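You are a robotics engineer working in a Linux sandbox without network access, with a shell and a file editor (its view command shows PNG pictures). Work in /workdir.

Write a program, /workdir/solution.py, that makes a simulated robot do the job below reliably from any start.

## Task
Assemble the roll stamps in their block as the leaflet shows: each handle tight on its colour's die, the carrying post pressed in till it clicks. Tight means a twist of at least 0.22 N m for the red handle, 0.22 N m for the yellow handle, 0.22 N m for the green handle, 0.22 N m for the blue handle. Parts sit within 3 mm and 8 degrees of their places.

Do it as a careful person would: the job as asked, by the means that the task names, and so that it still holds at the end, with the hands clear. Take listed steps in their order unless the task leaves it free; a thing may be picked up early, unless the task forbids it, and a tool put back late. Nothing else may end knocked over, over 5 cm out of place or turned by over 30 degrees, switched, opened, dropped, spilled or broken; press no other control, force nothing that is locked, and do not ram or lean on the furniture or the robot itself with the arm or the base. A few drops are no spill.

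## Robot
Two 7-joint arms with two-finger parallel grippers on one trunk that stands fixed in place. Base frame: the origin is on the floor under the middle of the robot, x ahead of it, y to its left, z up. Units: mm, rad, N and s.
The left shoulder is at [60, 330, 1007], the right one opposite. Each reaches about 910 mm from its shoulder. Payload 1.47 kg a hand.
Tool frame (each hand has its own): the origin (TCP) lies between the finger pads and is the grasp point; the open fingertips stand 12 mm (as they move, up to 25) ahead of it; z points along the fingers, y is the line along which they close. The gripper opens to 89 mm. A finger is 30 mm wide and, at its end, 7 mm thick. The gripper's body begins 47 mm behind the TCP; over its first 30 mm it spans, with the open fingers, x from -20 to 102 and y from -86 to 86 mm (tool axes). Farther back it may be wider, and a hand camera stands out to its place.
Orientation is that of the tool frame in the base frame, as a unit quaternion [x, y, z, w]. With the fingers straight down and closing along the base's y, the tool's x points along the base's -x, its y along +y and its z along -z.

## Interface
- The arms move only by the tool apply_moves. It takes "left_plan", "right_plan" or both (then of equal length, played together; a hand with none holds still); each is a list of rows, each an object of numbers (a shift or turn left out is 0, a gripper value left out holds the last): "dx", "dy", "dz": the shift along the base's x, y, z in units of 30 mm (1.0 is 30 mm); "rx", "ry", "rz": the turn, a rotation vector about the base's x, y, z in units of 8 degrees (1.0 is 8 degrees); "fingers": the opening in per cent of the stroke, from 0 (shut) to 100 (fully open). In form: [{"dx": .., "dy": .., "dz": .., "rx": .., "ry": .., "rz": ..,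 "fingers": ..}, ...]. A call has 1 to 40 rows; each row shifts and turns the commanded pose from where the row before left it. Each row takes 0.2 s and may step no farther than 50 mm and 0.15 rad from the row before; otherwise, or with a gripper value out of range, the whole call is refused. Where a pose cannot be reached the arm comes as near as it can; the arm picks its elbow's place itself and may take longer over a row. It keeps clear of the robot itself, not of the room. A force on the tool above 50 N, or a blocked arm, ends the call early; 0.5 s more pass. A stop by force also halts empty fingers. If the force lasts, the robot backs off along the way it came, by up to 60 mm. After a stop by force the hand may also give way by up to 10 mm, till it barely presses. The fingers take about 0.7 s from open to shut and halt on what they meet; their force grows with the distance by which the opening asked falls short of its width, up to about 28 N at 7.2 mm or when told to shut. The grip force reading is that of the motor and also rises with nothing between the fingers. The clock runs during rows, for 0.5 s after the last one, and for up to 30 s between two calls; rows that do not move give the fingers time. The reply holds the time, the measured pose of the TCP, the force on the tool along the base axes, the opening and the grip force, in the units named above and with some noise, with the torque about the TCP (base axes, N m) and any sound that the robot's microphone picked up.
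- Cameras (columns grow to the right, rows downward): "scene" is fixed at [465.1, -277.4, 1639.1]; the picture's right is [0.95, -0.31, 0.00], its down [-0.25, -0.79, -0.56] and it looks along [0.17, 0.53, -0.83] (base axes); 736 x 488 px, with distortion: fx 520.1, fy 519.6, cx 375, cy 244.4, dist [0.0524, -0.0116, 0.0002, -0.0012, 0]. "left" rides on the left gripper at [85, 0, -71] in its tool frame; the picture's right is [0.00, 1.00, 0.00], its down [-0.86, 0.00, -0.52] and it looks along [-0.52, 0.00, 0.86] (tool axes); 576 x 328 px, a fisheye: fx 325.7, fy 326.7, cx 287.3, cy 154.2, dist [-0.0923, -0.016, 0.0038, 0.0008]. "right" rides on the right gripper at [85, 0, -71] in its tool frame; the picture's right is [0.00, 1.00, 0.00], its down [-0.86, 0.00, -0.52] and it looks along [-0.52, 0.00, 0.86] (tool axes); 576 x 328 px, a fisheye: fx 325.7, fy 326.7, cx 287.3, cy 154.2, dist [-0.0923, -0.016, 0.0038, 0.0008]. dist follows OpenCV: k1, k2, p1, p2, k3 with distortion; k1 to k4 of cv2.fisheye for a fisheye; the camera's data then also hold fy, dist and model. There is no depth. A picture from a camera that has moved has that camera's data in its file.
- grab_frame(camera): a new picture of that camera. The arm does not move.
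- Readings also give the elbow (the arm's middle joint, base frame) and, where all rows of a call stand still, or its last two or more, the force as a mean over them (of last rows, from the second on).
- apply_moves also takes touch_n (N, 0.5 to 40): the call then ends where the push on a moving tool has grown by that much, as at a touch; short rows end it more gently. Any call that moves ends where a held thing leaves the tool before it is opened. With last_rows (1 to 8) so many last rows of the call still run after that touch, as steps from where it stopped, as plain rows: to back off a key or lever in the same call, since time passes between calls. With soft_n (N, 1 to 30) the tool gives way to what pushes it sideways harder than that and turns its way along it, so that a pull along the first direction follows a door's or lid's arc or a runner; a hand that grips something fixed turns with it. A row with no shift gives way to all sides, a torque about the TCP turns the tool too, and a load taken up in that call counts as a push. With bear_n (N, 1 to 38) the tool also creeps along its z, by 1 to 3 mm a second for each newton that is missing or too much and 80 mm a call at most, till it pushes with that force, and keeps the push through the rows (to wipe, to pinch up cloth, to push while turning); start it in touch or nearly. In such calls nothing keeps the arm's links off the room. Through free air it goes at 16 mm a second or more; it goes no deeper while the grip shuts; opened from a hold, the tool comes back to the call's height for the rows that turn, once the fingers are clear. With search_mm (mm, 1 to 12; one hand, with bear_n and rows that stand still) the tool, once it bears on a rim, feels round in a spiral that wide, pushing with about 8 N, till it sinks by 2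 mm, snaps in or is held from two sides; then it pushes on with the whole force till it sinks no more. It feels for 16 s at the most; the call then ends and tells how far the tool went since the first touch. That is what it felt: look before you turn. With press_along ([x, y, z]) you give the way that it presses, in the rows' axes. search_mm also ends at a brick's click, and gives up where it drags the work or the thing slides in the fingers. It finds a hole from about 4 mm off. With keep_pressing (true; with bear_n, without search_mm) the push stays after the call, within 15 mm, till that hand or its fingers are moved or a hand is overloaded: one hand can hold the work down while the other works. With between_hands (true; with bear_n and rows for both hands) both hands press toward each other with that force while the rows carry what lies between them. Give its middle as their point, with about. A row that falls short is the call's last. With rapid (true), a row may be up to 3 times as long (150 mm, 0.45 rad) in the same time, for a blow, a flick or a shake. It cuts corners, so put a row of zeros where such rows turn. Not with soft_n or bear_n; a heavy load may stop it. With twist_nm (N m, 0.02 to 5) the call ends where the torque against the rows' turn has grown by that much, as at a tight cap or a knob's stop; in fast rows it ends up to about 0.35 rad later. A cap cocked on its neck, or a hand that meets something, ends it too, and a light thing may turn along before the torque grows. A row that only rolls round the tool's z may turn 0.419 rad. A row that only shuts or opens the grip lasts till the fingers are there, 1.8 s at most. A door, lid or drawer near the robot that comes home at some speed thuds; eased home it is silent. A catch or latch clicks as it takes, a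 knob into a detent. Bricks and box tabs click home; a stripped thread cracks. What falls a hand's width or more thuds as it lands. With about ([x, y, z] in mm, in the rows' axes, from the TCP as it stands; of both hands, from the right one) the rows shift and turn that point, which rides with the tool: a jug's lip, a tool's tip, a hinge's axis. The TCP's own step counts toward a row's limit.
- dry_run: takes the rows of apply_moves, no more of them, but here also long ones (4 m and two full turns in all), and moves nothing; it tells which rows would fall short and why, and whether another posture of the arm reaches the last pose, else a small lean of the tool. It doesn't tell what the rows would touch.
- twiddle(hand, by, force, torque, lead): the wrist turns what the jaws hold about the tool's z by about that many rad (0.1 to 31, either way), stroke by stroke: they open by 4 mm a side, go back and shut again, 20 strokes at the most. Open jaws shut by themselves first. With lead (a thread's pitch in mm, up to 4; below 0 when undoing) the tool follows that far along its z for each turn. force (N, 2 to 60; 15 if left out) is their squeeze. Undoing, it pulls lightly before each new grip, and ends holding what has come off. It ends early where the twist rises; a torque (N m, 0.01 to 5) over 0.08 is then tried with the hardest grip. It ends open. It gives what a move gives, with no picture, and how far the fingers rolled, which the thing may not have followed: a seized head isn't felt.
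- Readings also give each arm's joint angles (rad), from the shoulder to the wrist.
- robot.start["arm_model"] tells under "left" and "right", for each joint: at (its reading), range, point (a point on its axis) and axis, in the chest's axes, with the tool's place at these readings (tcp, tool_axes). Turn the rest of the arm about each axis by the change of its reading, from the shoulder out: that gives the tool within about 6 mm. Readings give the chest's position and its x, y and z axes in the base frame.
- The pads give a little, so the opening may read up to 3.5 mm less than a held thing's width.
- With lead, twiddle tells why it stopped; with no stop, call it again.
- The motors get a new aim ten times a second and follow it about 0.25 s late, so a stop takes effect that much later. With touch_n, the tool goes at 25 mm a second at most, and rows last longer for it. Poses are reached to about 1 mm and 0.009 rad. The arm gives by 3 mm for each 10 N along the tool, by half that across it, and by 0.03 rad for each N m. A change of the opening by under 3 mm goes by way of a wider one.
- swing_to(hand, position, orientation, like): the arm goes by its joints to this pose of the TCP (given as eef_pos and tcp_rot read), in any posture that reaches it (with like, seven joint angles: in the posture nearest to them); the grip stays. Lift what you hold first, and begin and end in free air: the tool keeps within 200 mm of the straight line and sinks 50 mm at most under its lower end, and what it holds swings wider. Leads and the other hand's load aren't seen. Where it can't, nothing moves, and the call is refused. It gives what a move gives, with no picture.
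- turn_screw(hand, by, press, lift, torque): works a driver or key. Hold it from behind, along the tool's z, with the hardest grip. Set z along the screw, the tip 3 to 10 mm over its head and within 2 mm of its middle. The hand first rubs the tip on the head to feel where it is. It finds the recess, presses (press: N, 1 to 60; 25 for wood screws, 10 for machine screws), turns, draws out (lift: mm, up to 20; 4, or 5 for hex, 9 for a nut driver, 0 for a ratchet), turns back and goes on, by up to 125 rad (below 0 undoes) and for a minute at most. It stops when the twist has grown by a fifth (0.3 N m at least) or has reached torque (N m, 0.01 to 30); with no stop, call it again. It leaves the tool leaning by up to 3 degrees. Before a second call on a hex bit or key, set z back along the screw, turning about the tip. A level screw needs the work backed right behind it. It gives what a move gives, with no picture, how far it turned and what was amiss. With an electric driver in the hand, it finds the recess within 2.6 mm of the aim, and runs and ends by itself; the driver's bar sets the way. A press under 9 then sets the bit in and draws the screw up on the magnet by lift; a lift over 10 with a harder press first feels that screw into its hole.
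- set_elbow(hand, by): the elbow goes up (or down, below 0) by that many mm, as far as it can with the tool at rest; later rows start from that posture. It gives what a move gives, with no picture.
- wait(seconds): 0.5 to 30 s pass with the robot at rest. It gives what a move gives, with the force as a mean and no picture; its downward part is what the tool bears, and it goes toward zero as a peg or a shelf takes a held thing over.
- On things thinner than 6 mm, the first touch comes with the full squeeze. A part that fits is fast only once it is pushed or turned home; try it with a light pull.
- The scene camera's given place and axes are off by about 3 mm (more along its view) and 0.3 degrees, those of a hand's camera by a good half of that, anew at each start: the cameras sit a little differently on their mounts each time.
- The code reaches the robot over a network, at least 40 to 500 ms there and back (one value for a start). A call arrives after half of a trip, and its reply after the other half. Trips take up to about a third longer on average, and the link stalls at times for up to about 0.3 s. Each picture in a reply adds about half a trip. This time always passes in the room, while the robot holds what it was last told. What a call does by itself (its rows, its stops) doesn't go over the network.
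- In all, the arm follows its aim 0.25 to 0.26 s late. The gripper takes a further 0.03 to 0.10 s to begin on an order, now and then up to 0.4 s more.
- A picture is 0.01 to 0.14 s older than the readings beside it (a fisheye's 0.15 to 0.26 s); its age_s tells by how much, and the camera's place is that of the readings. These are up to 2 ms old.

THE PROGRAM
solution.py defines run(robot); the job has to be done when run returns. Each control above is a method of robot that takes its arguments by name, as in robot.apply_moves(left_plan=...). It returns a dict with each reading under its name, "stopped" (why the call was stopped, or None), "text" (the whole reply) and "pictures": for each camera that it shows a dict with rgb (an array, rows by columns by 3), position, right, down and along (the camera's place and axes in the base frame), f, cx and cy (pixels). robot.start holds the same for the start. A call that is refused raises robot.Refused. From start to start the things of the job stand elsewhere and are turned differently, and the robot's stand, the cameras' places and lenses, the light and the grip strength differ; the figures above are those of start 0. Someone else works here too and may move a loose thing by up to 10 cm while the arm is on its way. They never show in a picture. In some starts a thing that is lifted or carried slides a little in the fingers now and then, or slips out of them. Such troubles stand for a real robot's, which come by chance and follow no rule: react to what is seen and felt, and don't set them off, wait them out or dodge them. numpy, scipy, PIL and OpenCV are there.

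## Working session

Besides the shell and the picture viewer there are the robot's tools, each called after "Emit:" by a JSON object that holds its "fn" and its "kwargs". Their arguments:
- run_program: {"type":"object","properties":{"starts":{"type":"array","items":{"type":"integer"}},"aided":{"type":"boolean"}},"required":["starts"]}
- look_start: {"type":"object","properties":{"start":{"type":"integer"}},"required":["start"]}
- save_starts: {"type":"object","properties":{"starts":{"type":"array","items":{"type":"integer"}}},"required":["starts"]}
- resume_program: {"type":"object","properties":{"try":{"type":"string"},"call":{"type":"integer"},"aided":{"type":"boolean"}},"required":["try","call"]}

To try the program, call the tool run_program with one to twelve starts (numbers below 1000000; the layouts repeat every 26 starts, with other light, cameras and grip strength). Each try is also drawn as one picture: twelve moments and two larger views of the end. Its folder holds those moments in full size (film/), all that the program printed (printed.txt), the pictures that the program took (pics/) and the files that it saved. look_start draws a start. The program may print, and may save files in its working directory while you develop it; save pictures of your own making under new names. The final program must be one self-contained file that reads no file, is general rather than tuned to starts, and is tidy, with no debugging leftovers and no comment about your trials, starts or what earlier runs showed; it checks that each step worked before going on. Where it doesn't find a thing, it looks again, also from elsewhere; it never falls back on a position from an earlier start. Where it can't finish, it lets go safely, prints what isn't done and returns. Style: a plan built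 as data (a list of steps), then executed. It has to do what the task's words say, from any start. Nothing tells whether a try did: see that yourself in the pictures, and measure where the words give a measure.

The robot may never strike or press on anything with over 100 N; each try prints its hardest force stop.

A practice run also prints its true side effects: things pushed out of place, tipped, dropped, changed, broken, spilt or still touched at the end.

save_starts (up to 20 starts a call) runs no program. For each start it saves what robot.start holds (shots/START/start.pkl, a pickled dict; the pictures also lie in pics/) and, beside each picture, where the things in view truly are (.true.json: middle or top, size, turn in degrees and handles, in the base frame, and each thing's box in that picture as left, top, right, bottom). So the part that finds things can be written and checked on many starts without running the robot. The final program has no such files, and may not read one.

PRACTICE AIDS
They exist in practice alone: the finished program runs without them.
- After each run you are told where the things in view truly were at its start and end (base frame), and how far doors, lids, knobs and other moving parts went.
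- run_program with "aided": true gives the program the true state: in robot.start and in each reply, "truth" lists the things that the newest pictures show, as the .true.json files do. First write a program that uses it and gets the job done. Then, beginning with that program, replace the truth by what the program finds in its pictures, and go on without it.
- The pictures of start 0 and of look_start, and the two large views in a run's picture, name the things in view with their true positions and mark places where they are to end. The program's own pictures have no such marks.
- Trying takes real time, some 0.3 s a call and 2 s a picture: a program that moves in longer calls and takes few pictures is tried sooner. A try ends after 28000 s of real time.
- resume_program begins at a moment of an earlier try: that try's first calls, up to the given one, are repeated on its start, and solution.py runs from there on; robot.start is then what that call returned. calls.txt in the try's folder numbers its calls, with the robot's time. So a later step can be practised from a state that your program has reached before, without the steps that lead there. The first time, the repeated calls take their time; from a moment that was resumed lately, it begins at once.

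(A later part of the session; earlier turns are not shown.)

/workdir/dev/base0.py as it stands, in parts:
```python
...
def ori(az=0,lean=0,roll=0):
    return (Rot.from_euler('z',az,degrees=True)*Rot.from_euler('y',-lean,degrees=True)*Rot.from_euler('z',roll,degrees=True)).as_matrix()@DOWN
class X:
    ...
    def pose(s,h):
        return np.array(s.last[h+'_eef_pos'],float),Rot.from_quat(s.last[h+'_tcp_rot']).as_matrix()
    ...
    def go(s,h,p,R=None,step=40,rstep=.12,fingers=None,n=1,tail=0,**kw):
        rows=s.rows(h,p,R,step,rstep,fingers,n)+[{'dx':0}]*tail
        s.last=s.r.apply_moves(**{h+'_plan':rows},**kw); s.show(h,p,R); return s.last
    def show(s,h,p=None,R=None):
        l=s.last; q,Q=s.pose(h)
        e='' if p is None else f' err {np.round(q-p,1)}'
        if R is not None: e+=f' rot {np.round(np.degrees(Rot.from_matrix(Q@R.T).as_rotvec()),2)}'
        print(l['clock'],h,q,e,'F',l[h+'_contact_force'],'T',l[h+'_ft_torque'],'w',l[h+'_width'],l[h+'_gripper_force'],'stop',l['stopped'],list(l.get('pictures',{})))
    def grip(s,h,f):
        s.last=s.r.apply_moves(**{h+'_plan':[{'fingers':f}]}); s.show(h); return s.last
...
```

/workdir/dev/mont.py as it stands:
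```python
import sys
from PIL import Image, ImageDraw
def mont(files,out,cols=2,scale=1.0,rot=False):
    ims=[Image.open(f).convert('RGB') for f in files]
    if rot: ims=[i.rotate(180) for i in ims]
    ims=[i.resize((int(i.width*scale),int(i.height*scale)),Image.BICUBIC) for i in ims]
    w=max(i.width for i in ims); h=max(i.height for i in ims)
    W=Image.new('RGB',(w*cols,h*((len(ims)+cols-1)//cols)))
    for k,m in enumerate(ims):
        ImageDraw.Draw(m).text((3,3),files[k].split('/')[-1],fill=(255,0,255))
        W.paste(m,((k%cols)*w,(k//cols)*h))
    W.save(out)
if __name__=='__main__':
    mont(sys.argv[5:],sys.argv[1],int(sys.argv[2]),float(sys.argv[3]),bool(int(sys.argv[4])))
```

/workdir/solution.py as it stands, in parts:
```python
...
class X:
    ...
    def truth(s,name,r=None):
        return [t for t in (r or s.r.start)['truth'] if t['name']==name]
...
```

View /tmp/a.png

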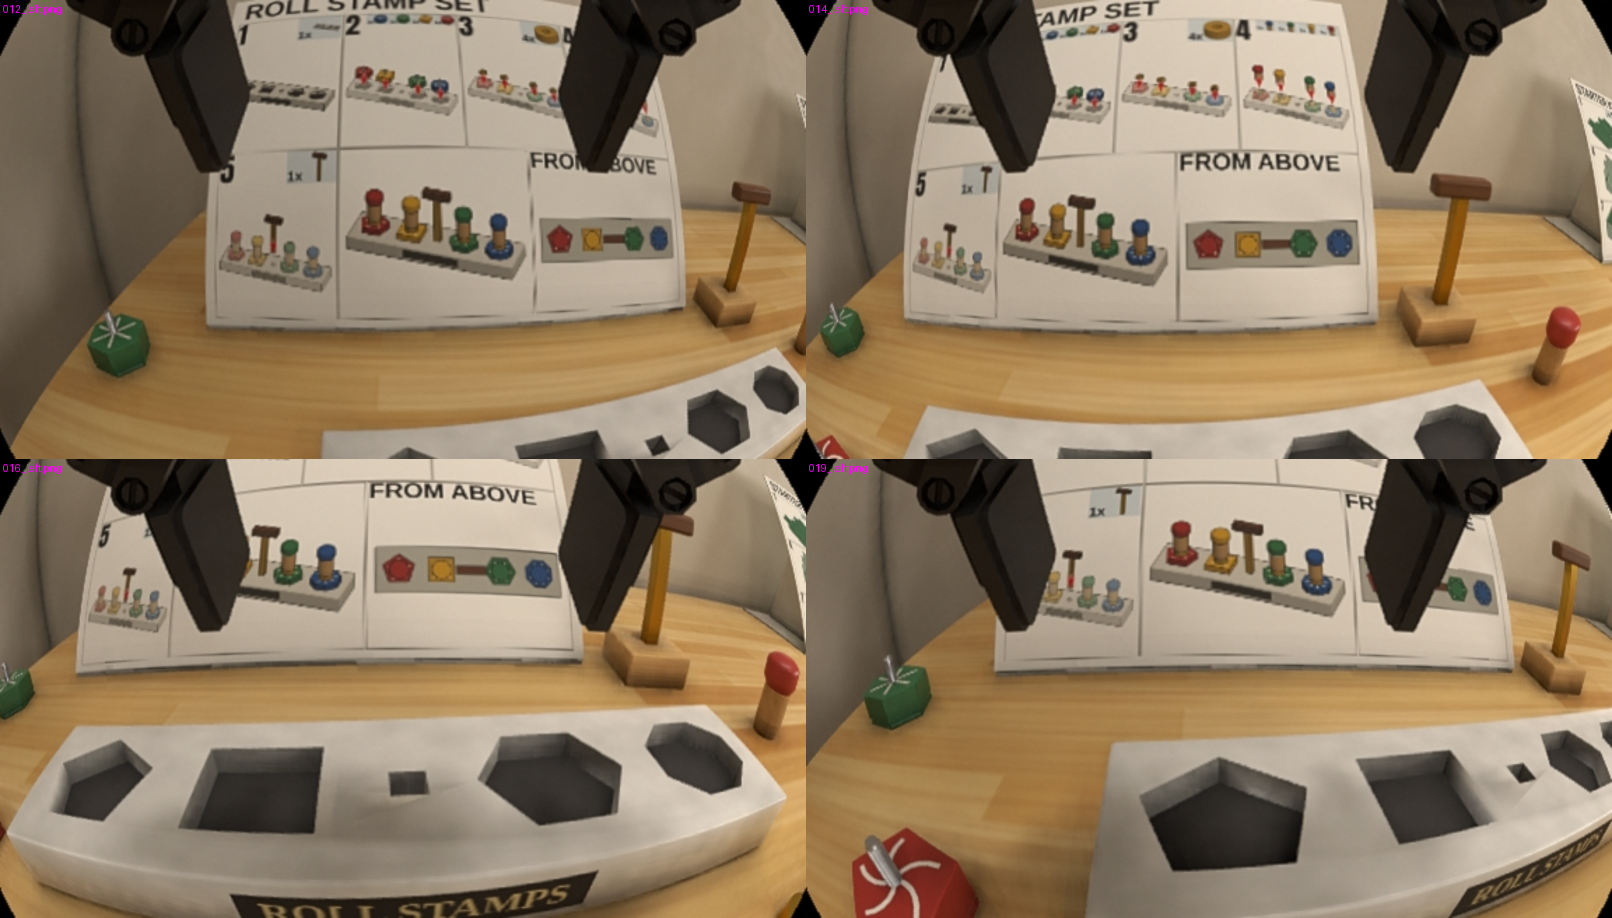

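View /tmp/b.png

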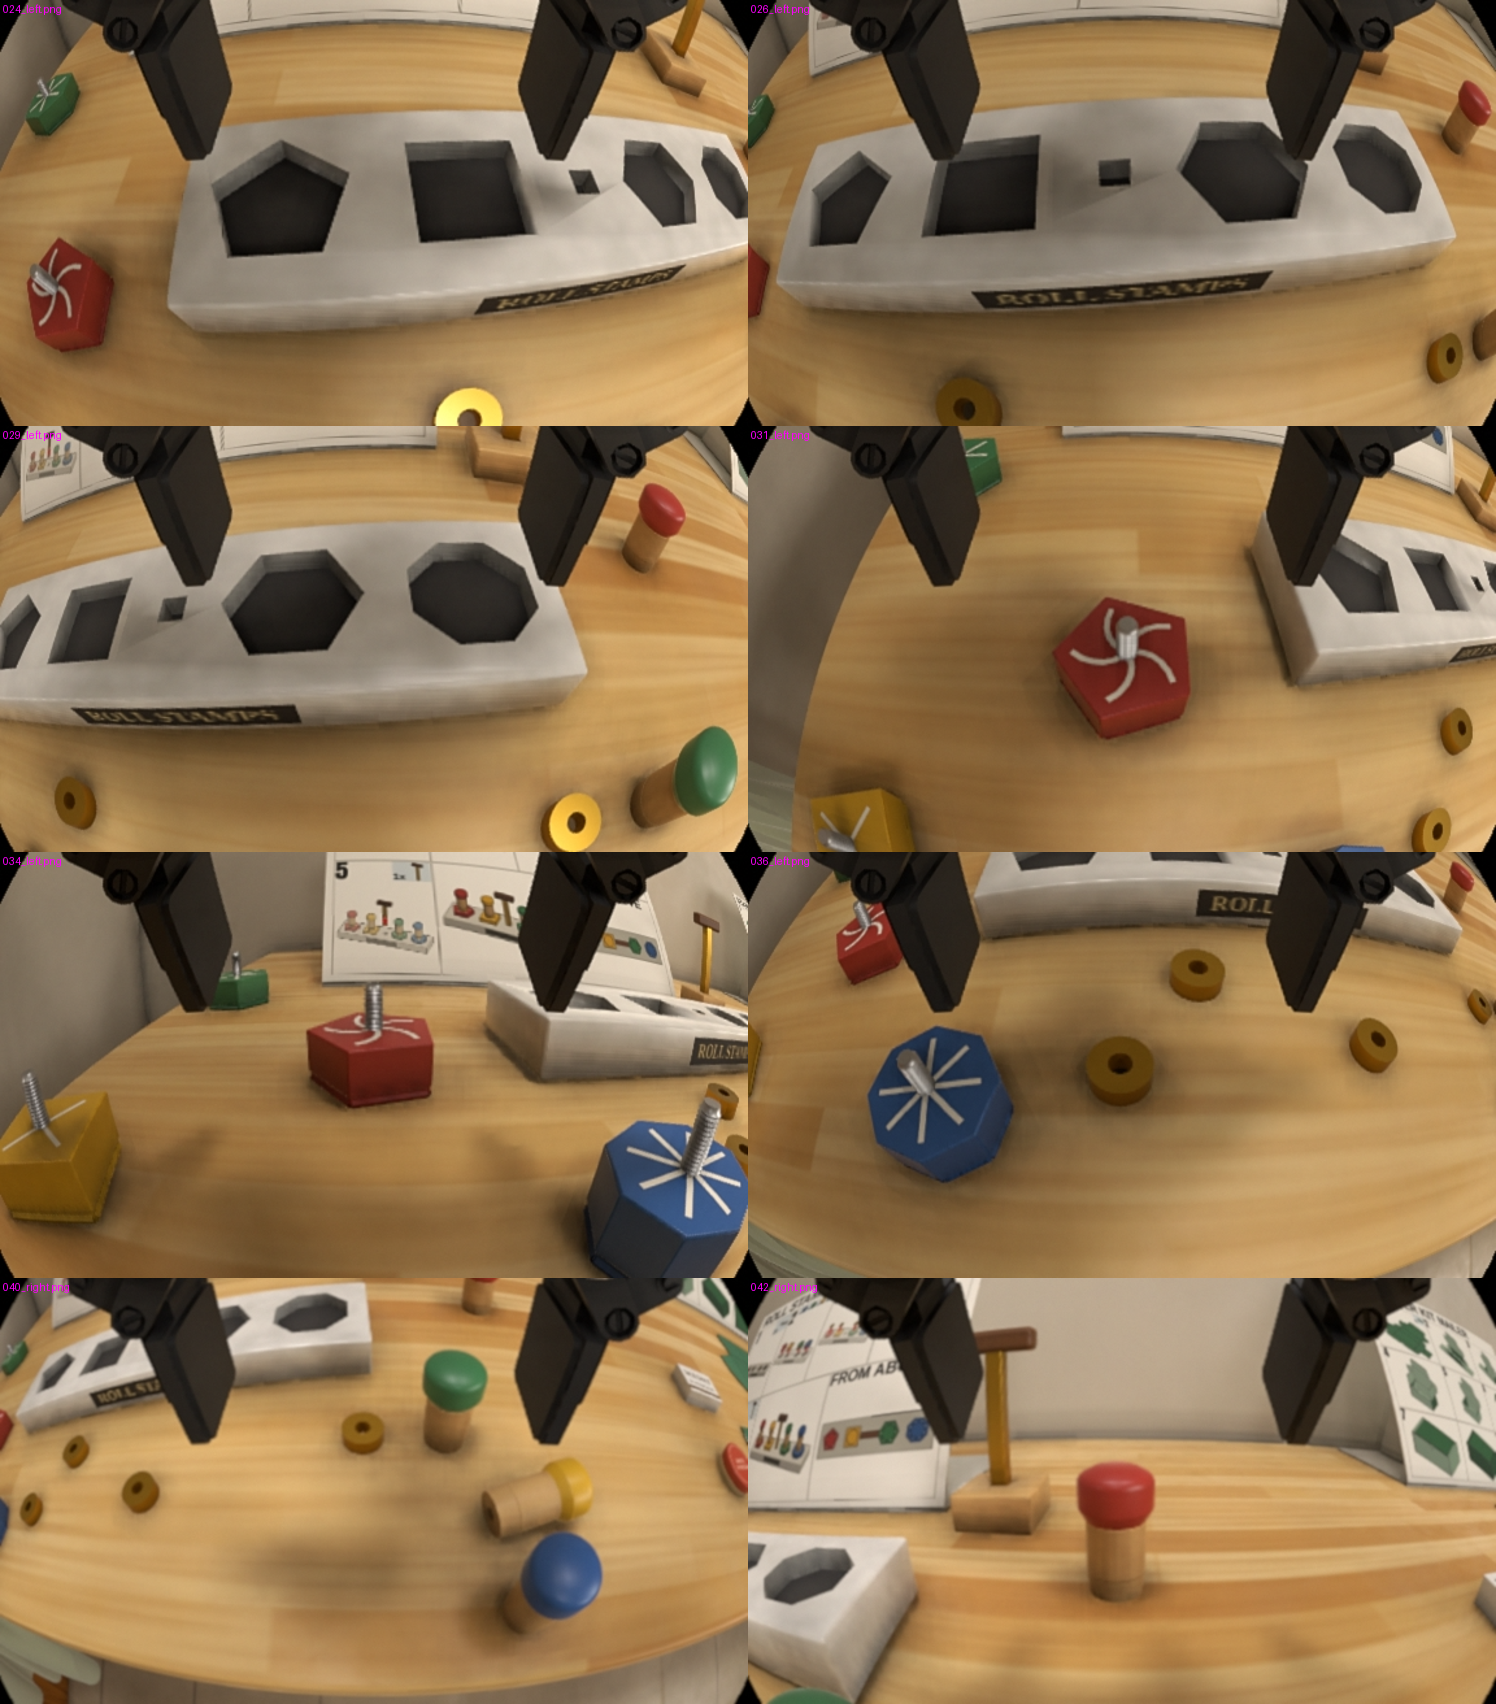

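```bash
cd /workdir
cat > dev/cam0.py <<'E'
import numpy as np, cv2, json, pickle
from PIL import Image
def load(path):
    j=json.load(open(path[:-4]+'.json')); j={k:(np.array(v) if isinstance(v,list) else v) for k,v in j.items()}
    j['rgb']=np.array(Image.open(path).convert('RGB')); return j
def proj(pic,P):
    R=np.array([pic['right'],pic['down'],pic['along']]); q=(np.asarray(P,float)-pic['position'])@R.T
    k=pic['dist']
    if pic['model']=='fisheye':
        r=np.hypot(q[...,0],q[...,1])+1e-9; t=np.arctan2(r,q[...,2]); t2=t*t
        s=t*(1+t2*(k[0]+t2*(k[1]+t2*(k[2]+t2*k[3]))))/r; x,y=q[...,0]*s,q[...,1]*s
    else:
        a,b=q[...,0]/q[...,2],q[...,1]/q[...,2]; r2=a*a+b*b; s=1+r2*(k[0]+r2*(k[1]+r2*k[4]))
        x=a*s+2*k[2]*a*b+k[3]*(r2+2*a*a); y=b*s+k[2]*(r2+2*b*b)+2*k[3]*a*b
    return np.stack([pic['f']*x+pic['cx'],pic['fy']*y+pic['cy']],-1)
def rect(pic,o,ex,ey,xr,yr,res,grid=10):
    xs=np.arange(xr[0],xr[1],res); ys=np.arange(yr[1],yr[0],-res)
    P=np.array(o,float)+xs[None,:,None]*np.array(ex)+ys[:,None,None]*np.array(ey)
    uv=proj(pic,P).astype(np.float32); im=cv2.remap(pic['rgb'],uv[...,0],uv[...,1],cv2.INTER_CUBIC)
    if grid:
        for x in range(int(np.ceil(xr[0]/grid))*grid,int(xr[1]),grid):
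            for y in range(int(np.ceil(yr[0]/grid))*grid,int(yr[1]),grid):
                cv2.circle(im,(int(round((x-xr[0])/res)),int(round((yr[1]-y)/res))),1,(255,0,255) if x and y else (0,255,255),-1)
    return im
E
cat > /tmp/m.py <<'E'
import sys; sys.path.insert(0,'dev')
from cam0 import *
P='runs/004_start0/pics/'
a=np.radians(-86); ex=[np.cos(a),np.sin(a),0]; ey=[-np.sin(a),np.cos(a),0]
ims=[rect(load(P+f),[730,198,772],ex,ey,(-180,180),(-50,50),.25) for f in ['024_left.png','029_left.png']]
v=[rect(load(P+'034_left.png'),[682,438,740],[0,-1,0],[0,0,1],(-40,40),(-20,70),1/6,5),
rect(load(P+'042_right.png'),[801,-64,740],[0,-1,0],[0,0,1],(-40,40),(-20,70),1/6,5),
rect(load(P+'036_left.png'),[589,288,750],[0,-1,0],[1,0,0],(-40,40),(-45,45),1/6,5)]
Image.fromarray(np.vstack(ims+[np.hstack(v)[:,:1440]])).save('/tmp/a.png')
E
python3 /tmp/m.py
```

```text
(no output)
```

View /tmp/a.png

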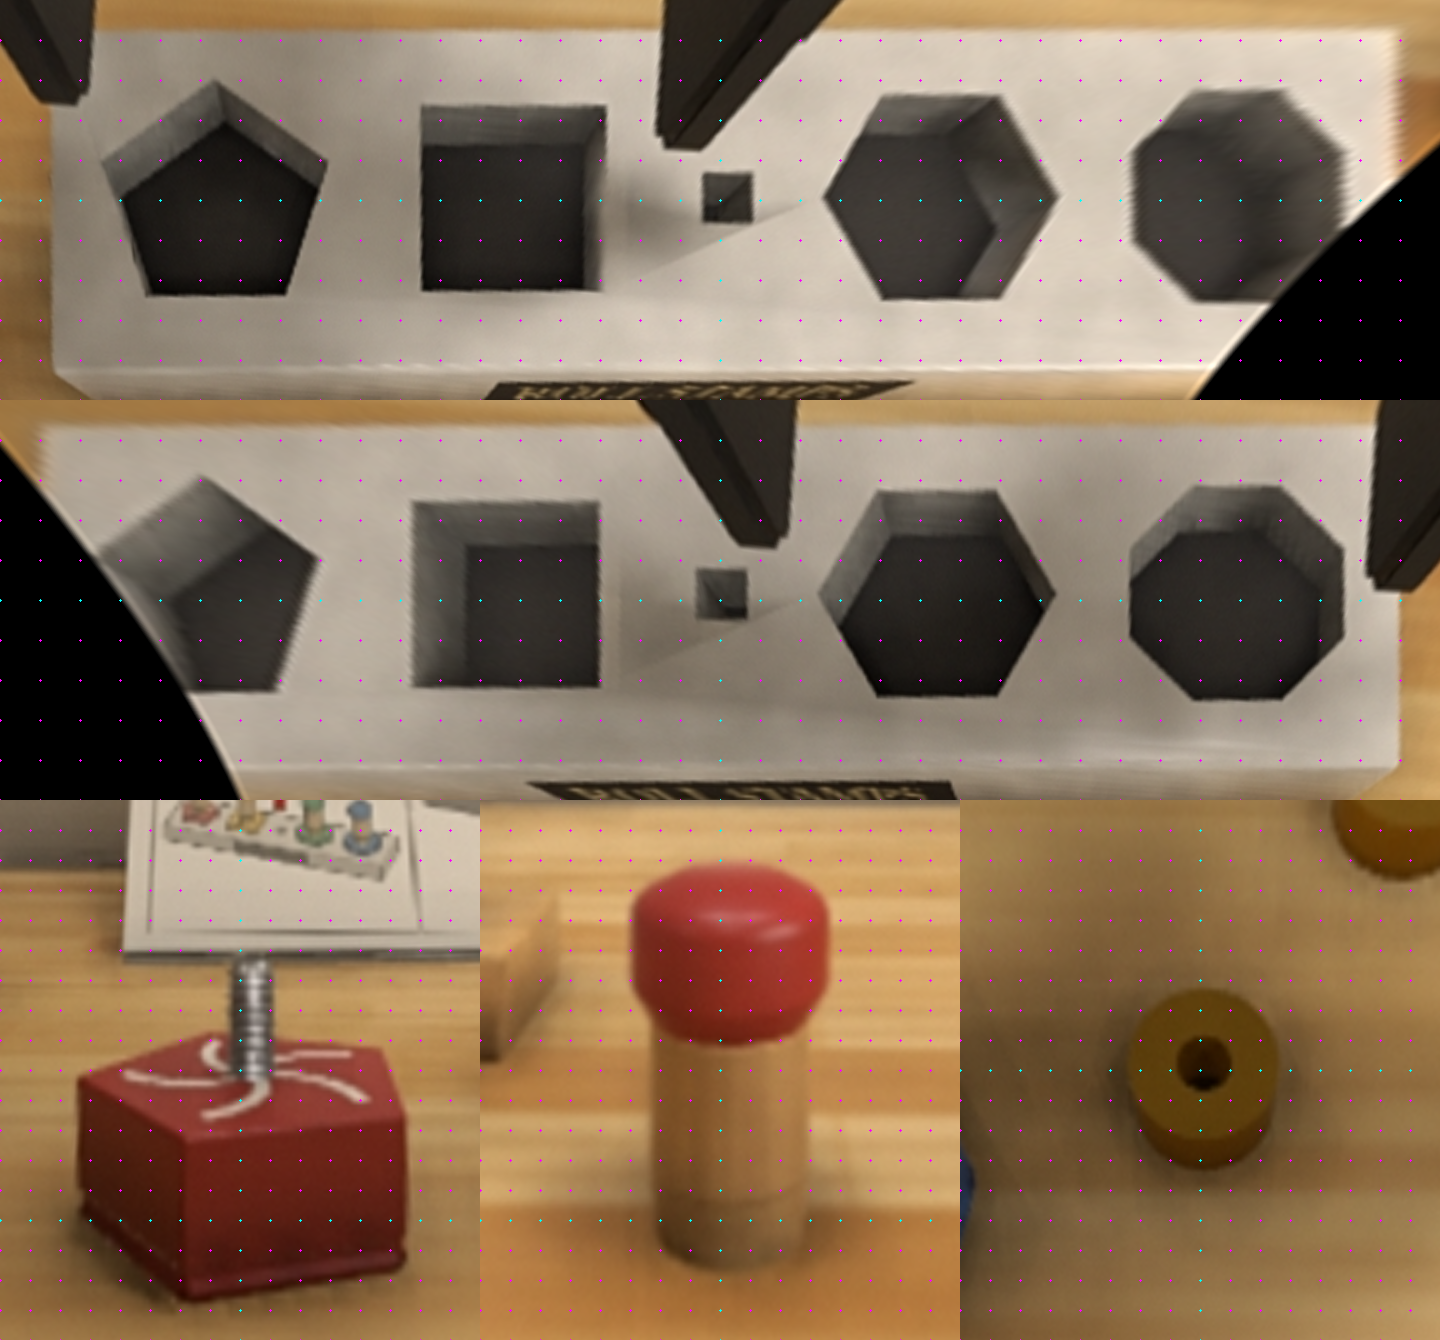

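```bash
cd /workdir; cat >> dev/base0.py <<'E'
    def fine(s,h,p,R=None,tol=.2,n=4):
        if R is None: R=s.pose(h)[1]
        for i in range(n):
            s.go(h,p,R,tail=1)
            if np.linalg.norm(s.pose(h)[0]-p)<tol: break
    def raw(s,h,rows,**kw):
        s.last=s.r.apply_moves(**{h+'_plan':rows},**kw); s.show(h); s.extra(); return s.last
    def extra(s):
        for l in s.last['text'].split('\n'):
            if not l.startswith(('left_','right_','chest','clock')): print('     |',l)
    def call(s,h,name,**kw):
        s.last=getattr(s.r,name)(**kw); s.show(h); s.extra(); return s.last
    def tr(s,*names,cam='left'):
        r=s.r.grab_frame(camera=cam)
        for t in r['truth']:
            if t['name'] in names: print('     T',t['name'],t['centre'],t.get('yaw'),t.get('tilt'))
        return r
def row(dx=0,dy=0,dz=0,rz=0,**k): return dict(dx=dx/30,dy=dy/30,dz=dz/30,rz=rz/8,**k)
E
cat > dev/e2.py <<'E'
def run(robot):
    x=X(robot); h='left'
    a=np.radians(-86); ex=np.array([np.cos(a),np.sin(a),0]); B=np.array([730,198,0.]); pk=B-54*ex
    up=lambda p,z: np.array([p[0],p[1],z],float)
    x.go(h,(591,545,860),ori(18)); 
    for i in range(3): x.raw(h,[row()]*2)
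    x.tr('yellow cross die')
    x.fine(h,(591,545,830),ori(18))
    for d in (.3,.3,.3,-.3,-.3,-.3): x.raw(h,[row(dx=d),row()])
    t=[t for t in x.tr('yellow cross die')['truth'] if t['name']=='yellow cross die'][0]
    R=ori((t['yaw']+45)%90-45)
    x.go(h,up(t['centre'],830),R,fingers=70)
    x.fine(h,up(t['centre'],777),R,n=2)
    x.grip(h,0); x.tr('yellow cross die')
    x.go(h,up(t['centre'],830),R); x.call(h,'wait',seconds=1)
    x.go(h,up(pk,830),ori(4)); x.fine(h,up(pk,812),ori(4)); x.tr('yellow cross die')
    x.raw(h,[row(dz=-2)]*9,touch_n=4); x.tr('yellow cross die')
    x.raw(h,[row()]*5,bear_n=8,search_mm=4); x.tr('yellow cross die')
    x.grip(h,70); x.go(h,up(pk,850),ori(4)); x.tr('yellow cross die')
    x.go(h,(603,169,830),ori(0),fingers=45); x.tr('ferrule')
    x.fine(h,(603,169,767),ori(0),n=2); x.grip(h,0); x.tr('ferrule')
    x.go(h,(603,169,840),ori(0)); x.go(h,up(pk,840),ori(0)); x.fine(h,up(pk,834),ori(0)); x.tr('ferrule','yellow cross die')
    x.raw(h,[row(dz=-2)]*14,touch_n=4); x.tr('ferrule')
    x.raw(h,[row()]*5,bear_n=8,search_mm=4); x.tr('ferrule')
    x.grip(h,45); x.go(h,up(pk,880),ori(0)); x.tr('ferrule')
    x.go(h,(566,24,880),ori(0),fingers=60); x.tr('yellow handle')
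E
cat dev/base0.py dev/e2.py > solution.py
```

```text
(no output)
```

Emit:
{"fn": "run_program", "kwargs": {"starts": [0], "aided": true}}

```text
start 0: the program ran to its end; ended at 69 s after 58 calls; force stops 0; side effects: none; picture: runs/005_start0/film.png
truly, at the start (base frame, mm): marble stamp block middle [730.0, 198.0, 756.0], turned -86.0 degrees; red kaiser die middle [682.0, 438.0, 761.0], turned -73.0 degrees; ferrule middle [589.0, 288.0, 745.0], turned -16.0 degrees; yellow cross die middle [591.0, 545.0, 761.0], turned -72.0 degrees; ferrule middle [641.0, 254.0, 745.0], turned -21.0 degrees; green star die middle [835.0, 549.0, 761.0], turned -42.0 degrees; ferrule middle [644.0, 32.0, 745.0], turned 12.0 degrees; blue flower die middle [571.0, 356.0, 761.0], turned -61.0 degrees; ferrule middle [603.0, 169.0, 745.0], turned 8.0 degrees; red handle middle [801.0, -64.0, 770.0], turned -15.0 degrees; yellow handle middle [566.0, 24.0, 770.0], turned -5.0 degrees; green handle middle [645.0, -17.0, 770.0], turned 0.0 degrees; blue handle middle [536.0, -51.0, 770.0], turned -6.0 degrees; carrying post middle [892.0, 15.0, 808.0], turned -93.0 degrees; starter tin middle [629.0, -300.0, 749.0], turned -84.0 degrees; sea salt box middle [729.0, -300.0, 749.0], turned -94.0 degrees
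truly, at the end (base frame, mm): marble stamp block middle [730.0, 198.0, 756.0], turned -86.0 degrees; red kaiser die middle [682.0, 438.0, 761.0], turned -73.0 degrees; ferrule middle [589.0, 288.0, 745.0], turned -16.0 degrees; yellow cross die middle [726.0, 251.0, 781.0], turned -86.0 degrees; ferrule middle [641.0, 254.0, 745.0], turned -21.0 degrees; green star die middle [835.0, 549.0, 761.0], turned -42.0 degrees; ferrule middle [644.0, 32.0, 745.0], turned 12.0 degrees; blue flower die middle [571.0, 356.0, 761.0], turned -61.0 degrees; ferrule middle [725.0, 251.0, 789.0], turned 9.0 degrees; red handle middle [801.0, -64.0, 770.0], turned -15.0 degrees; yellow handle middle [566.0, 24.0, 770.0], turned -5.0 degrees; green handle middle [645.0, -17.0, 770.0], turned 0.0 degrees; blue handle middle [536.0, -51.0, 770.0], turned -6.0 degrees; carrying post middle [892.0, 15.0, 808.0], turned -93.0 degrees; small stand middle [892.0, 15.0, 753.0], turned -93.0 degrees; starter tin middle [629.0, -300.0, 749.0], turned -84.0 degrees
, -0.3, -0.4] T [-0.01, -0.02, 0.01] w 25.0 27.7 stop None []
52.0 left [726.8 252.1 834.3]  err [0.6 0.2 0.3] rot [ 0.    0.   -0.34] F [-0.2, -0.5, 0.1] T [-0.02, 0.01, 0.01] w 25.0 27.5 stop None []
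53.1 left [726.7 252.  834.2]  err [0.5 0.1 0.2] rot [0.   0.   0.11] F [-0.1, -0.2, -0.5] T [0.05, -0.02, 0.0] w 25.0 27.9 stop None []
     T ferrule [589.0, 288.0, 745.0] -16.0 0
     T yellow cross die [726.0, 251.0, 781.0] -86.0 0
     T ferrule [641.0, 254.0, 745.0] -21.0 0
     T ferrule [644.0, 32.0, 745.0] 12.0 0
     T ferrule [726.0, 252.0, 812.0] 8.0 0
57.0 left [726.6 250.7 811.5]  F [-0.2, 0.8, 0.8] T [-0.02, 0.02, -0.01] w 25.0 28.1 stop stopped in row 14 (left hand): the force on the tool changed by as much as was asked; the commanded pose now lies on the row's line, as far along as the tool got []
     | left joints allow a turn about the tool's z of: [0.524, -5.934]
     | stopped in row 14 (left hand): the force on the tool changed by as much as was asked; the commanded pose now lies on the row's line, as far along as the tool got
     T ferrule [589.0, 288.0, 745.0] -16.0 0
     T ferrule [641.0, 254.0, 745.0] -21.0 0
     T ferrule [644.0, 32.0, 745.0] 12.0 0
     T ferrule [726.0, 251.0, 789.0] 8.0 0
63.0 left [723.9 250.9 812. ]  F [2.1, 0.3, -0.8] T [0.02, 0.03, 0.03] w 25.0 27.7 stop stopped in row 5 (left hand): it sank and bears again, or is held from two sides; the commanded pose is now the measured one []
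     | left joints allow a turn about the tool's z of: [0.524, -6.283]
     | the left tool went since the first touch: [-3.4, 0.2, 0.4]
     | stopped in row 5 (left hand): it sank and bears again, or is held from two sides; the commanded pose is now the measured one
     T ferrule [589.0, 288.0, 745.0] -16.0 0
     T ferrule [641.0, 254.0, 745.0] -21.0 0
     T ferrule [644.0, 32.0, 745.0] 12.0 0
     T ferrule [724.0, 251.0, 789.0] 9.0 1
64.3 left [723.8 250.9 811.9]  F [-0.3, 0.1, -0.6] T [0.0, 0.0, 0.0] w 39.8 0.0 stop None []
65.5 left [726.3 252.6 878.5]  err [ 0.1  0.7 -1.5] rot [ 0.11 -0.11 -0.11] F [0.2, 0.1, -0.8] T [-0.02, -0.01, 0.02] w 39.8 0.1 stop None []
     T ferrule [589.0, 288.0, 745.0] -16.0 0
     T ferrule [641.0, 254.0, 745.0] -21.0 0
     T ferrule [644.0, 32.0, 745.0] 12.0 0
     T ferrule [725.0, 251.0, 789.0] 9.0 0
68.6 left [567.1  22.3 879.5]  err [ 1.1 -1.7 -0.5] rot [ 0.    0.34 -0.11] F [-0.9, 1.3, 0.4] T [0.0, 0.02, 0.02] w 53.6 0.1 stop None []
     T yellow handle [566.0, 24.0, 770.0] -5.0 0
```

```bash
cd /workdir; grep -v "joints allow\|T ferrule\|| stopped" runs/005_start0/printed.txt | cut -c1-170 | head -52; tail -3 runs/005_start0/calls.txt
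```

```text
2.2 left [591.9 546.  858.5]  err [ 0.9  1.  -1.5] rot [ 0.13 -0.1  -0.17] F [0.2, 0.3, -0.1] T [-0.01, -0.05, 0.01] w 88.9 0.0 stop None []
3.3 left [591.7 545.5 858.8]  F [-0.1, -0.3, -0.7] T [0.02, 0.0, -0.02] w 88.9 0.0 stop None []
4.4 left [591.7 545.5 858.8]  F [0.2, 0.1, 0.5] T [0.0, -0.01, 0.0] w 88.9 0.1 stop None []
5.5 left [591.7 545.5 858.8]  F [0.3, 0.6, 0.3] T [-0.01, 0.01, -0.01] w 88.9 0.1 stop None []
     T yellow cross die [591.0, 545.0, 761.0] -72.0 0
6.9 left [590.7 545.1 829.8]  err [-0.3  0.1 -0.2] rot [-0.18  0.43  0.3 ] F [-0.2, 0.5, 1.0] T [0.03, -0.01, -0.04] w 88.9 0.1 stop None []
8.0 left [590.5 544.7 831. ]  err [-0.5 -0.3  1. ] rot [ 0.15 -0.21  0.19] F [-0.2, 0.2, 0.8] T [-0.03, 0.01, 0.0] w 88.9 0.1 stop None []
9.1 left [590.9 545.5 830.1]  err [-0.1  0.5  0.1] rot [ 0.15 -0.21 -0.28] F [0.4, 0.1, 0.5] T [-0.01, 0.02, -0.03] w 88.9 0.1 stop None []
10.2 left [591.1 545.1 830.1]  err [0.1 0.1 0.1] rot [-0.34 -0.05  0.19] F [-0.2, -0.5, -0.6] T [0.02, 0.03, 0.03] w 88.9 0.1 stop None []
11.3 left [591.4 544.8 830. ]  F [-1.0, 0.0, 0.1] T [0.01, 0.0, 0.0] w 88.9 0.0 stop None []
12.4 left [591.4 544.8 830. ]  F [-0.8, -0.5, -0.5] T [-0.01, 0.03, -0.01] w 88.9 0.1 stop None []
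13.5 left [592.2 544.4 829.8]  F [-0.5, 0.1, -0.6] T [0.02, -0.04, 0.0] w 88.9 0.1 stop None []
14.6 left [591.9 543.5 829.7]  F [1.0, -0.3, -0.4] T [-0.01, -0.01, -0.01] w 88.9 0.1 stop None []
15.7 left [591.9 543.5 829.6]  F [-0.5, -0.6, 1.0] T [0.01, -0.03, 0.04] w 88.9 0.0 stop None []
16.8 left [590.8 544.1 830.8]  F [0.2, 0.7, 0.0] T [0.0, -0.06, -0.03] w 88.9 0.2 stop None []
     T yellow cross die [591.0, 545.0, 761.0] -72.0 0
18.5 left [591.1 544.9 830.2]  err [ 0.1 -0.1  0.2] rot [ 0.08  0.24 -0.05] F [0.0, 0.7, 0.6] T [-0.02, 0.01, 0.01] w 62.3 0.0 stop None []
19.8 left [591.8 545.3 776.5]  err [ 0.8  0.3 -0.5] rot [ 0.08  0.24 -0.05] F [-0.4, 0.7, -0.2] T [0.0, -0.02, -0.01] w 62.3 0.0 stop None []
20.8 left [590.1 544.6 776.4]  err [-0.9 -0.4 -0.6] rot [-0.08 -0.24 -0.05] F [0.1, 0.7, 0.8] T [-0.03, 0.01, 0.0] w 62.3 0.1 stop None []
22.6 left [590.2 544.7 776.5]  F [-0.4, 0.2, -0.4] T [-0.02, 0.01, 0.02] w 44.8 27.6 stop None []
     T yellow cross die [591.0, 545.0, 762.0] -72.0 0
24.0 left [590.5 545.3 829.4]  err [-0.5  0.3 -0.6] rot [-0.08 -0.24 -0.05] F [-0.8, 0.5, -1.3] T [0.01, -0.05, 0.0] w 44.8 28.0 stop None []
25.7 left [590.8 544.8 829.4]  F [-0.4, 0.0, -1.5] T [0.02, 0.02, 0.02] w 44.8 27.9 stop None []
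28.3 left [725.5 251.1 829.6]  err [-0.7 -0.8 -0.4] rot [-0.01  0.34  0.24] F [0.5, -0.3, 0.1] T [-0.02, -0.02, 0.01] w 44.8 27.3 stop None []
29.4 left [725.6 252.6 813.3]  err [-0.6  0.7  1.3] rot [-0.11 -0.12 -0.22] F [-0.7, -0.4, -0.5] T [0.02, 0.01, -0.03] w 44.8 27.9 stop None []
30.5 left [726.4 252.7 812. ]  err [0.2 0.8 0. ] rot [0.34 0.13 0.36] F [0.5, 0.1, -0.7] T [0.0, -0.02, -0.01] w 44.8 27.6 stop None []
31.6 left [725.9 250.9 812.2]  err [-0.3 -1.   0.2] rot [ 0.23  0.12 -0.33] F [0.9, -0.4, 0.0] T [-0.01, -0.01, -0.02] w 44.8 27.1 stop None []
32.7 left [727.1 251.9 811.6]  err [ 0.9  0.  -0.4] rot [-0.45 -0.25  0.36] F [0.9, 0.4, -0.3] T [0.0, 0.01, 0.0] w 44.8 27.5 stop None []
     T yellow cross die [728.0, 252.0, 797.0] -86.0 0
34.8 left [726.5 252.  805.6]  F [-1.0, -0.4, -1.8] T [0.02, -0.01, 0.08] w 44.8 27.9 stop stopped in row 5 (left hand): the force on the tool changed by as much as was a
     T yellow cross die [727.0, 252.0, 790.0] -86.0 0
37.6 left [726.  251.2 796.7]  F [-0.1, -1.0, 0.1] T [-0.02, -0.03, -0.03] w 44.8 27.7 stop stopped in row 5 (left hand): it sank and bears again, or is held from two sid
     | the left tool went since the first touch: [0.0, -0.2, -7.1]
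     T yellow cross die [726.0, 251.0, 781.0] -86.0 0
39.0 left [726.  251.3 796.7]  F [-0.1, 0.3, -0.5] T [-0.03, -0.02, 0.01] w 62.0 0.1 stop None []
40.1 left [726.3 251.1 849.2]  err [ 0.1 -0.8 -0.8] rot [ 0.12 -0.11  0.01] F [0.4, -0.3, -0.9] T [0.02, 0.0, 0.0] w 62.0 0.1 stop None []
     T yellow cross die [726.0, 251.0, 781.0] -86.0 0
41.9 left [601.2 170.9 829.2]  err [-1.8  1.9 -0.8] rot [-0.23  0.11  0.23] F [-0.3, 0.8, -0.5] T [0.05, -0.03, 0.0] w 39.9 0.0 stop None []
43.5 left [603.7 166.6 767.2]  err [ 0.7 -2.4  0.2] rot [0.34 0.11 0.11] F [-0.1, -0.3, -0.2] T [-0.03, -0.01, 0.03] w 39.9 0.0 stop None []
44.6 left [603.5 169.7 767.7]  err [0.5 0.7 0.7] rot [-0.23  0.23 -0.46] F [-0.1, 0.0, 0.3] T [-0.03, -0.01, -0.01] w 39.9 0.0 stop None []
45.8 left [603.6 169.8 767.7]  F [-0.1, 0.1, -0.6] T [0.01, 0.01, -0.01] w 25.0 27.4 stop None []
47.2 left [604.1 169.1 839.4]  err [ 1.1  0.1 -0.6] rot [ 0.11 -0.34  0.11] F [0.1, -0.2, -0.5] T [0.0, 0.02, 0.0] w 25.0 27.8 stop None []
48.6 left [725.8 252.  838.5]  err [-0.4  0.1 -1.5] rot [-0.11  0.11  0.11] F [1.9, 0.2, -0.3] T [-0.01, -0.03, -0.02] w 25.0 28.1 stop None []
49.7 left [725.9 252.4 834.6]  err [-0.3  0.5  0.6] rot [0.   0.   0.11] F [-1.0, -0.4, 0.2] T [0.01, -0.02, 0.0] w 25.0 27.8 stop None []
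50.9 left [725.8 252.3 834.7]  err [-0.4  0.4  0.7] rot [0.   0.   0.11] F [0.1, -0.3, -0.4] T [-0.01, -0.02, 0.01] w 25.0 27.7 stop None []
52.0 left [726.8 252.1 834.3]  err [0.6 0.2 0.3] rot [ 0.    0.   -0.34] F [-0.2, -0.5, 0.1] T [-0.02, 0.01, 0.01] w 25.0 27.5 stop None []
53.1 left [726.7 252.  834.2]  err [0.5 0.1 0.2] rot [0.   0.   0.11] F [-0.1, -0.2, -0.5] T [0.05, -0.02, 0.0] w 25.0 27.9 stop None []
     T yellow cross die [726.0, 251.0, 781.0] -86.0 0
57.0 left [726.6 250.7 811.5]  F [-0.2, 0.8, 0.8] T [-0.02, 0.02, -0.01] w 25.0 28.1 stop stopped in row 14 (left hand): the force on the tool changed by as much as was a
63.0 left [723.9 250.9 812. ]  F [2.1, 0.3, -0.8] T [0.02, 0.03, 0.03] w 25.0 27.7 stop stopped in row 5 (left hand): it sank and bears again, or is held from two sides; 
     | the left tool went since the first touch: [-3.4, 0.2, 0.4]
64.3 left [723.8 250.9 811.9]  F [-0.3, 0.1, -0.6] T [0.0, 0.0, 0.0] w 39.8 0.0 stop None []
56 65.7 s grab_frame
57 68.6 s apply_moves
58 68.8 s grab_frame
```

```bash
cd /workdir; cat > dev/e3.py <<'E'
def run(robot):
    x=X(robot); h='left'
    x.last=robot.wait(seconds=.5)
    pk=np.array([726,251.3,0.])
    up=lambda p,z: np.array([p[0],p[1],z],float)
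    x.go(h,(566,24,840),ori(0),fingers=60)
    t=[t for t in x.tr('yellow handle')['truth'] if t['name']=='yellow handle'][0]
    if t['tilt']>10: return
    x.fine(h,up(t['centre'],795),ori(0),n=2); x.grip(h,0); x.tr('yellow handle')
    x.go(h,up(t['centre'],880),ori(0)); x.call(h,'wait',seconds=2)
    x.go(h,up(pk,880),ori(0)); x.fine(h,up(pk,865),ori(0),tol=.5); x.tr('yellow handle','yellow cross die')
    x.raw(h,[row(dz=-2)]*14,touch_n=4); x.tr('yellow handle')
    x.raw(h,[row()]*5,bear_n=5); x.tr('yellow handle')
    for k in range(6):
        x.raw(h,[row(rz=-8)]*6,bear_n=5,twist_nm=.15); x.tr('yellow handle')
    for k in range(6):
        x.call(h,'twiddle',hand=h,by=6.28,force=20,lead=1.5,torque=.07); x.tr('yellow handle')
E
cat dev/base0.py dev/e3.py > solution.py
```

```text
(no output)
```

Emit:
{"fn": "resume_program", "kwargs": {"try": "005_start0", "call": 58, "aided": true}}

```text
start 0: the program ran to its end; ended at 250 s after 41 calls; force stops 0; side effects: none; picture: runs/006_start0/film.png
truly, at the start (base frame, mm): marble stamp block middle [730.0, 198.0, 756.0], turned -86.0 degrees; red kaiser die middle [682.0, 438.0, 761.0], turned -73.0 degrees; ferrule middle [589.0, 288.0, 745.0], turned -16.0 degrees; yellow cross die middle [591.0, 545.0, 761.0], turned -72.0 degrees; ferrule middle [641.0, 254.0, 745.0], turned -21.0 degrees; green star die middle [835.0, 549.0, 761.0], turned -42.0 degrees; ferrule middle [644.0, 32.0, 745.0], turned 12.0 degrees; blue flower die middle [571.0, 356.0, 761.0], turned -61.0 degrees; ferrule middle [603.0, 169.0, 745.0], turned 8.0 degrees; red handle middle [801.0, -64.0, 770.0], turned -15.0 degrees; yellow handle middle [566.0, 24.0, 770.0], turned -5.0 degrees; green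 handle middle [645.0, -17.0, 770.0], turned 0.0 degrees; blue handle middle [536.0, -51.0, 770.0], turned -6.0 degrees; carrying post middle [892.0, 15.0, 808.0], turned -93.0 degrees; starter tin middle [629.0, -300.0, 749.0], turned -84.0 degrees; sea salt box middle [729.0, -300.0, 749.0], turned -94.0 degrees
truly, at the end (base frame, mm): marble stamp block middle [730.0, 198.0, 756.0], turned -86.0 degrees; red kaiser die middle [682.0, 438.0, 761.0], turned -73.0 degrees; ferrule middle [589.0, 288.0, 745.0], turned -16.0 degrees; yellow cross die middle [726.0, 251.0, 781.0], turned -84.0 degrees; ferrule middle [641.0, 254.0, 745.0], turned -21.0 degrees; green star die middle [835.0, 549.0, 761.0], turned -42.0 degrees; ferrule middle [644.0, 32.0, 745.0], turned 12.0 degrees; blue flower die middle [571.0, 356.0, 761.0], turned -61.0 degrees; ferrule middle [725.0, 250.0, 789.0], turned 11.0 degrees; red handle middle [801.0, -64.0, 770.0], turned -15.0 degrees; yellow handle middle [726.0, 251.0, 824.0], turned -21.0 degrees; green handle middle [645.0, -17.0, 770.0], turned 0.0 degrees; blue handle middle [536.0, -51.0, 770.0], turned -6.0 degrees; carrying post middle [892.0, 15.0, 808.0], turned -93.0 degrees; leaflet middle [989.0, 280.0, 873.0], turned -88.0 degrees; small stand middle [892.0, 15.0, 753.0], turned -93.0 degrees
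ch, approached as far as the arm can: row 1 (row 1: joint 7 at its end (1 is at the shoulder); short by 0.0 mm and 0.14 rad)
     | left joints allow a turn about the tool's z of: [0.0, -6.283]
     T yellow handle [725.0, 251.0, 829.0] -35.0 0
96.8 left [724.4 251.3 855. ]  F [1.7, -0.6, 4.3] T [0.02, -0.02, -0.03] w 33.5 27.9 stop None []
     | left hand out of reach, approached as far as the arm can: row 1 (row 1: joint 7 at its end (1 is at the shoulder); short by 0.0 mm and 0.14 rad)
     | left joints allow a turn about the tool's z of: [0.0, -6.283]
     T yellow handle [725.0, 251.0, 829.0] -35.0 0
98.0 left [724.4 251.3 855. ]  F [2.0, 0.4, 5.9] T [0.03, -0.01, -0.01] w 33.5 28.0 stop None []
     | left hand out of reach, approached as far as the arm can: row 1 (row 1: joint 7 at its end (1 is at the shoulder); short by 0.0 mm and 0.14 rad)
     | left joints allow a turn about the tool's z of: [0.0, -6.283]
     T yellow handle [725.0, 251.0, 829.0] -35.0 0
135.7 left [725.8 250.5 852.9]  F [0.3, -0.5, -0.5] T [-0.01, 0.03, -0.03] w 48.6 0.0 stop None []
     | fingers rolled: 6.283
     | strokes: 4
     T yellow handle [726.0, 251.0, 828.0] -35.0 0
165.5 left [726.8 250.1 852.2]  F [0.2, 0.0, -0.4] T [-0.03, -0.03, -0.01] w 48.6 0.1 stop None []
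     | fingers rolled: 6.283
     | strokes: 4
     T yellow handle [726.0, 251.0, 826.0] -34.0 0
196.3 left [726.3 249.9 852.3]  F [-0.4, -0.8, 0.0] T [0.02, -0.01, -0.01] w 48.6 0.1 stop None []
     | fingers rolled: 6.283
     | strokes: 4
     T yellow handle [726.0, 251.0, 825.0] -33.0 0
225.3 left [727.3 251.  852.6]  F [-0.4, 0.4, 0.4] T [-0.01, 0.0, 0.01] w 48.6 0.1 stop the twist at the wrist rose to the torque asked for []
     | fingers rolled: 4.922
     | strokes: 4
     | stopped: the twist at the wrist rose to the torque asked for
     T yellow handle [726.0, 251.0, 824.0] -5.0 0
237.7 left [727.  251.3 852.8]  F [0.5, 0.3, 0.3] T [0.01, -0.03, 0.03] w 48.6 0.0 stop the twist at the wrist rose to the torque asked for []
     | fingers rolled: 0.035
     | strokes: 2
     | stopped: the twist at the wrist rose to the torque asked for
     T yellow handle [726.0, 251.0, 824.0] -13.0 0
249.7 left [727.  251.4 853.1]  F [-0.1, 0.2, 0.3] T [0.01, 0.0, 0.02] w 48.6 0.1 stop the twist at the wrist rose to the torque asked for []
     | fingers rolled: 0.035
     | strokes: 2
     | stopped: the twist at the wrist rose to the torque asked for
     T yellow handle [726.0, 251.0, 824.0] -21.0 0
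```

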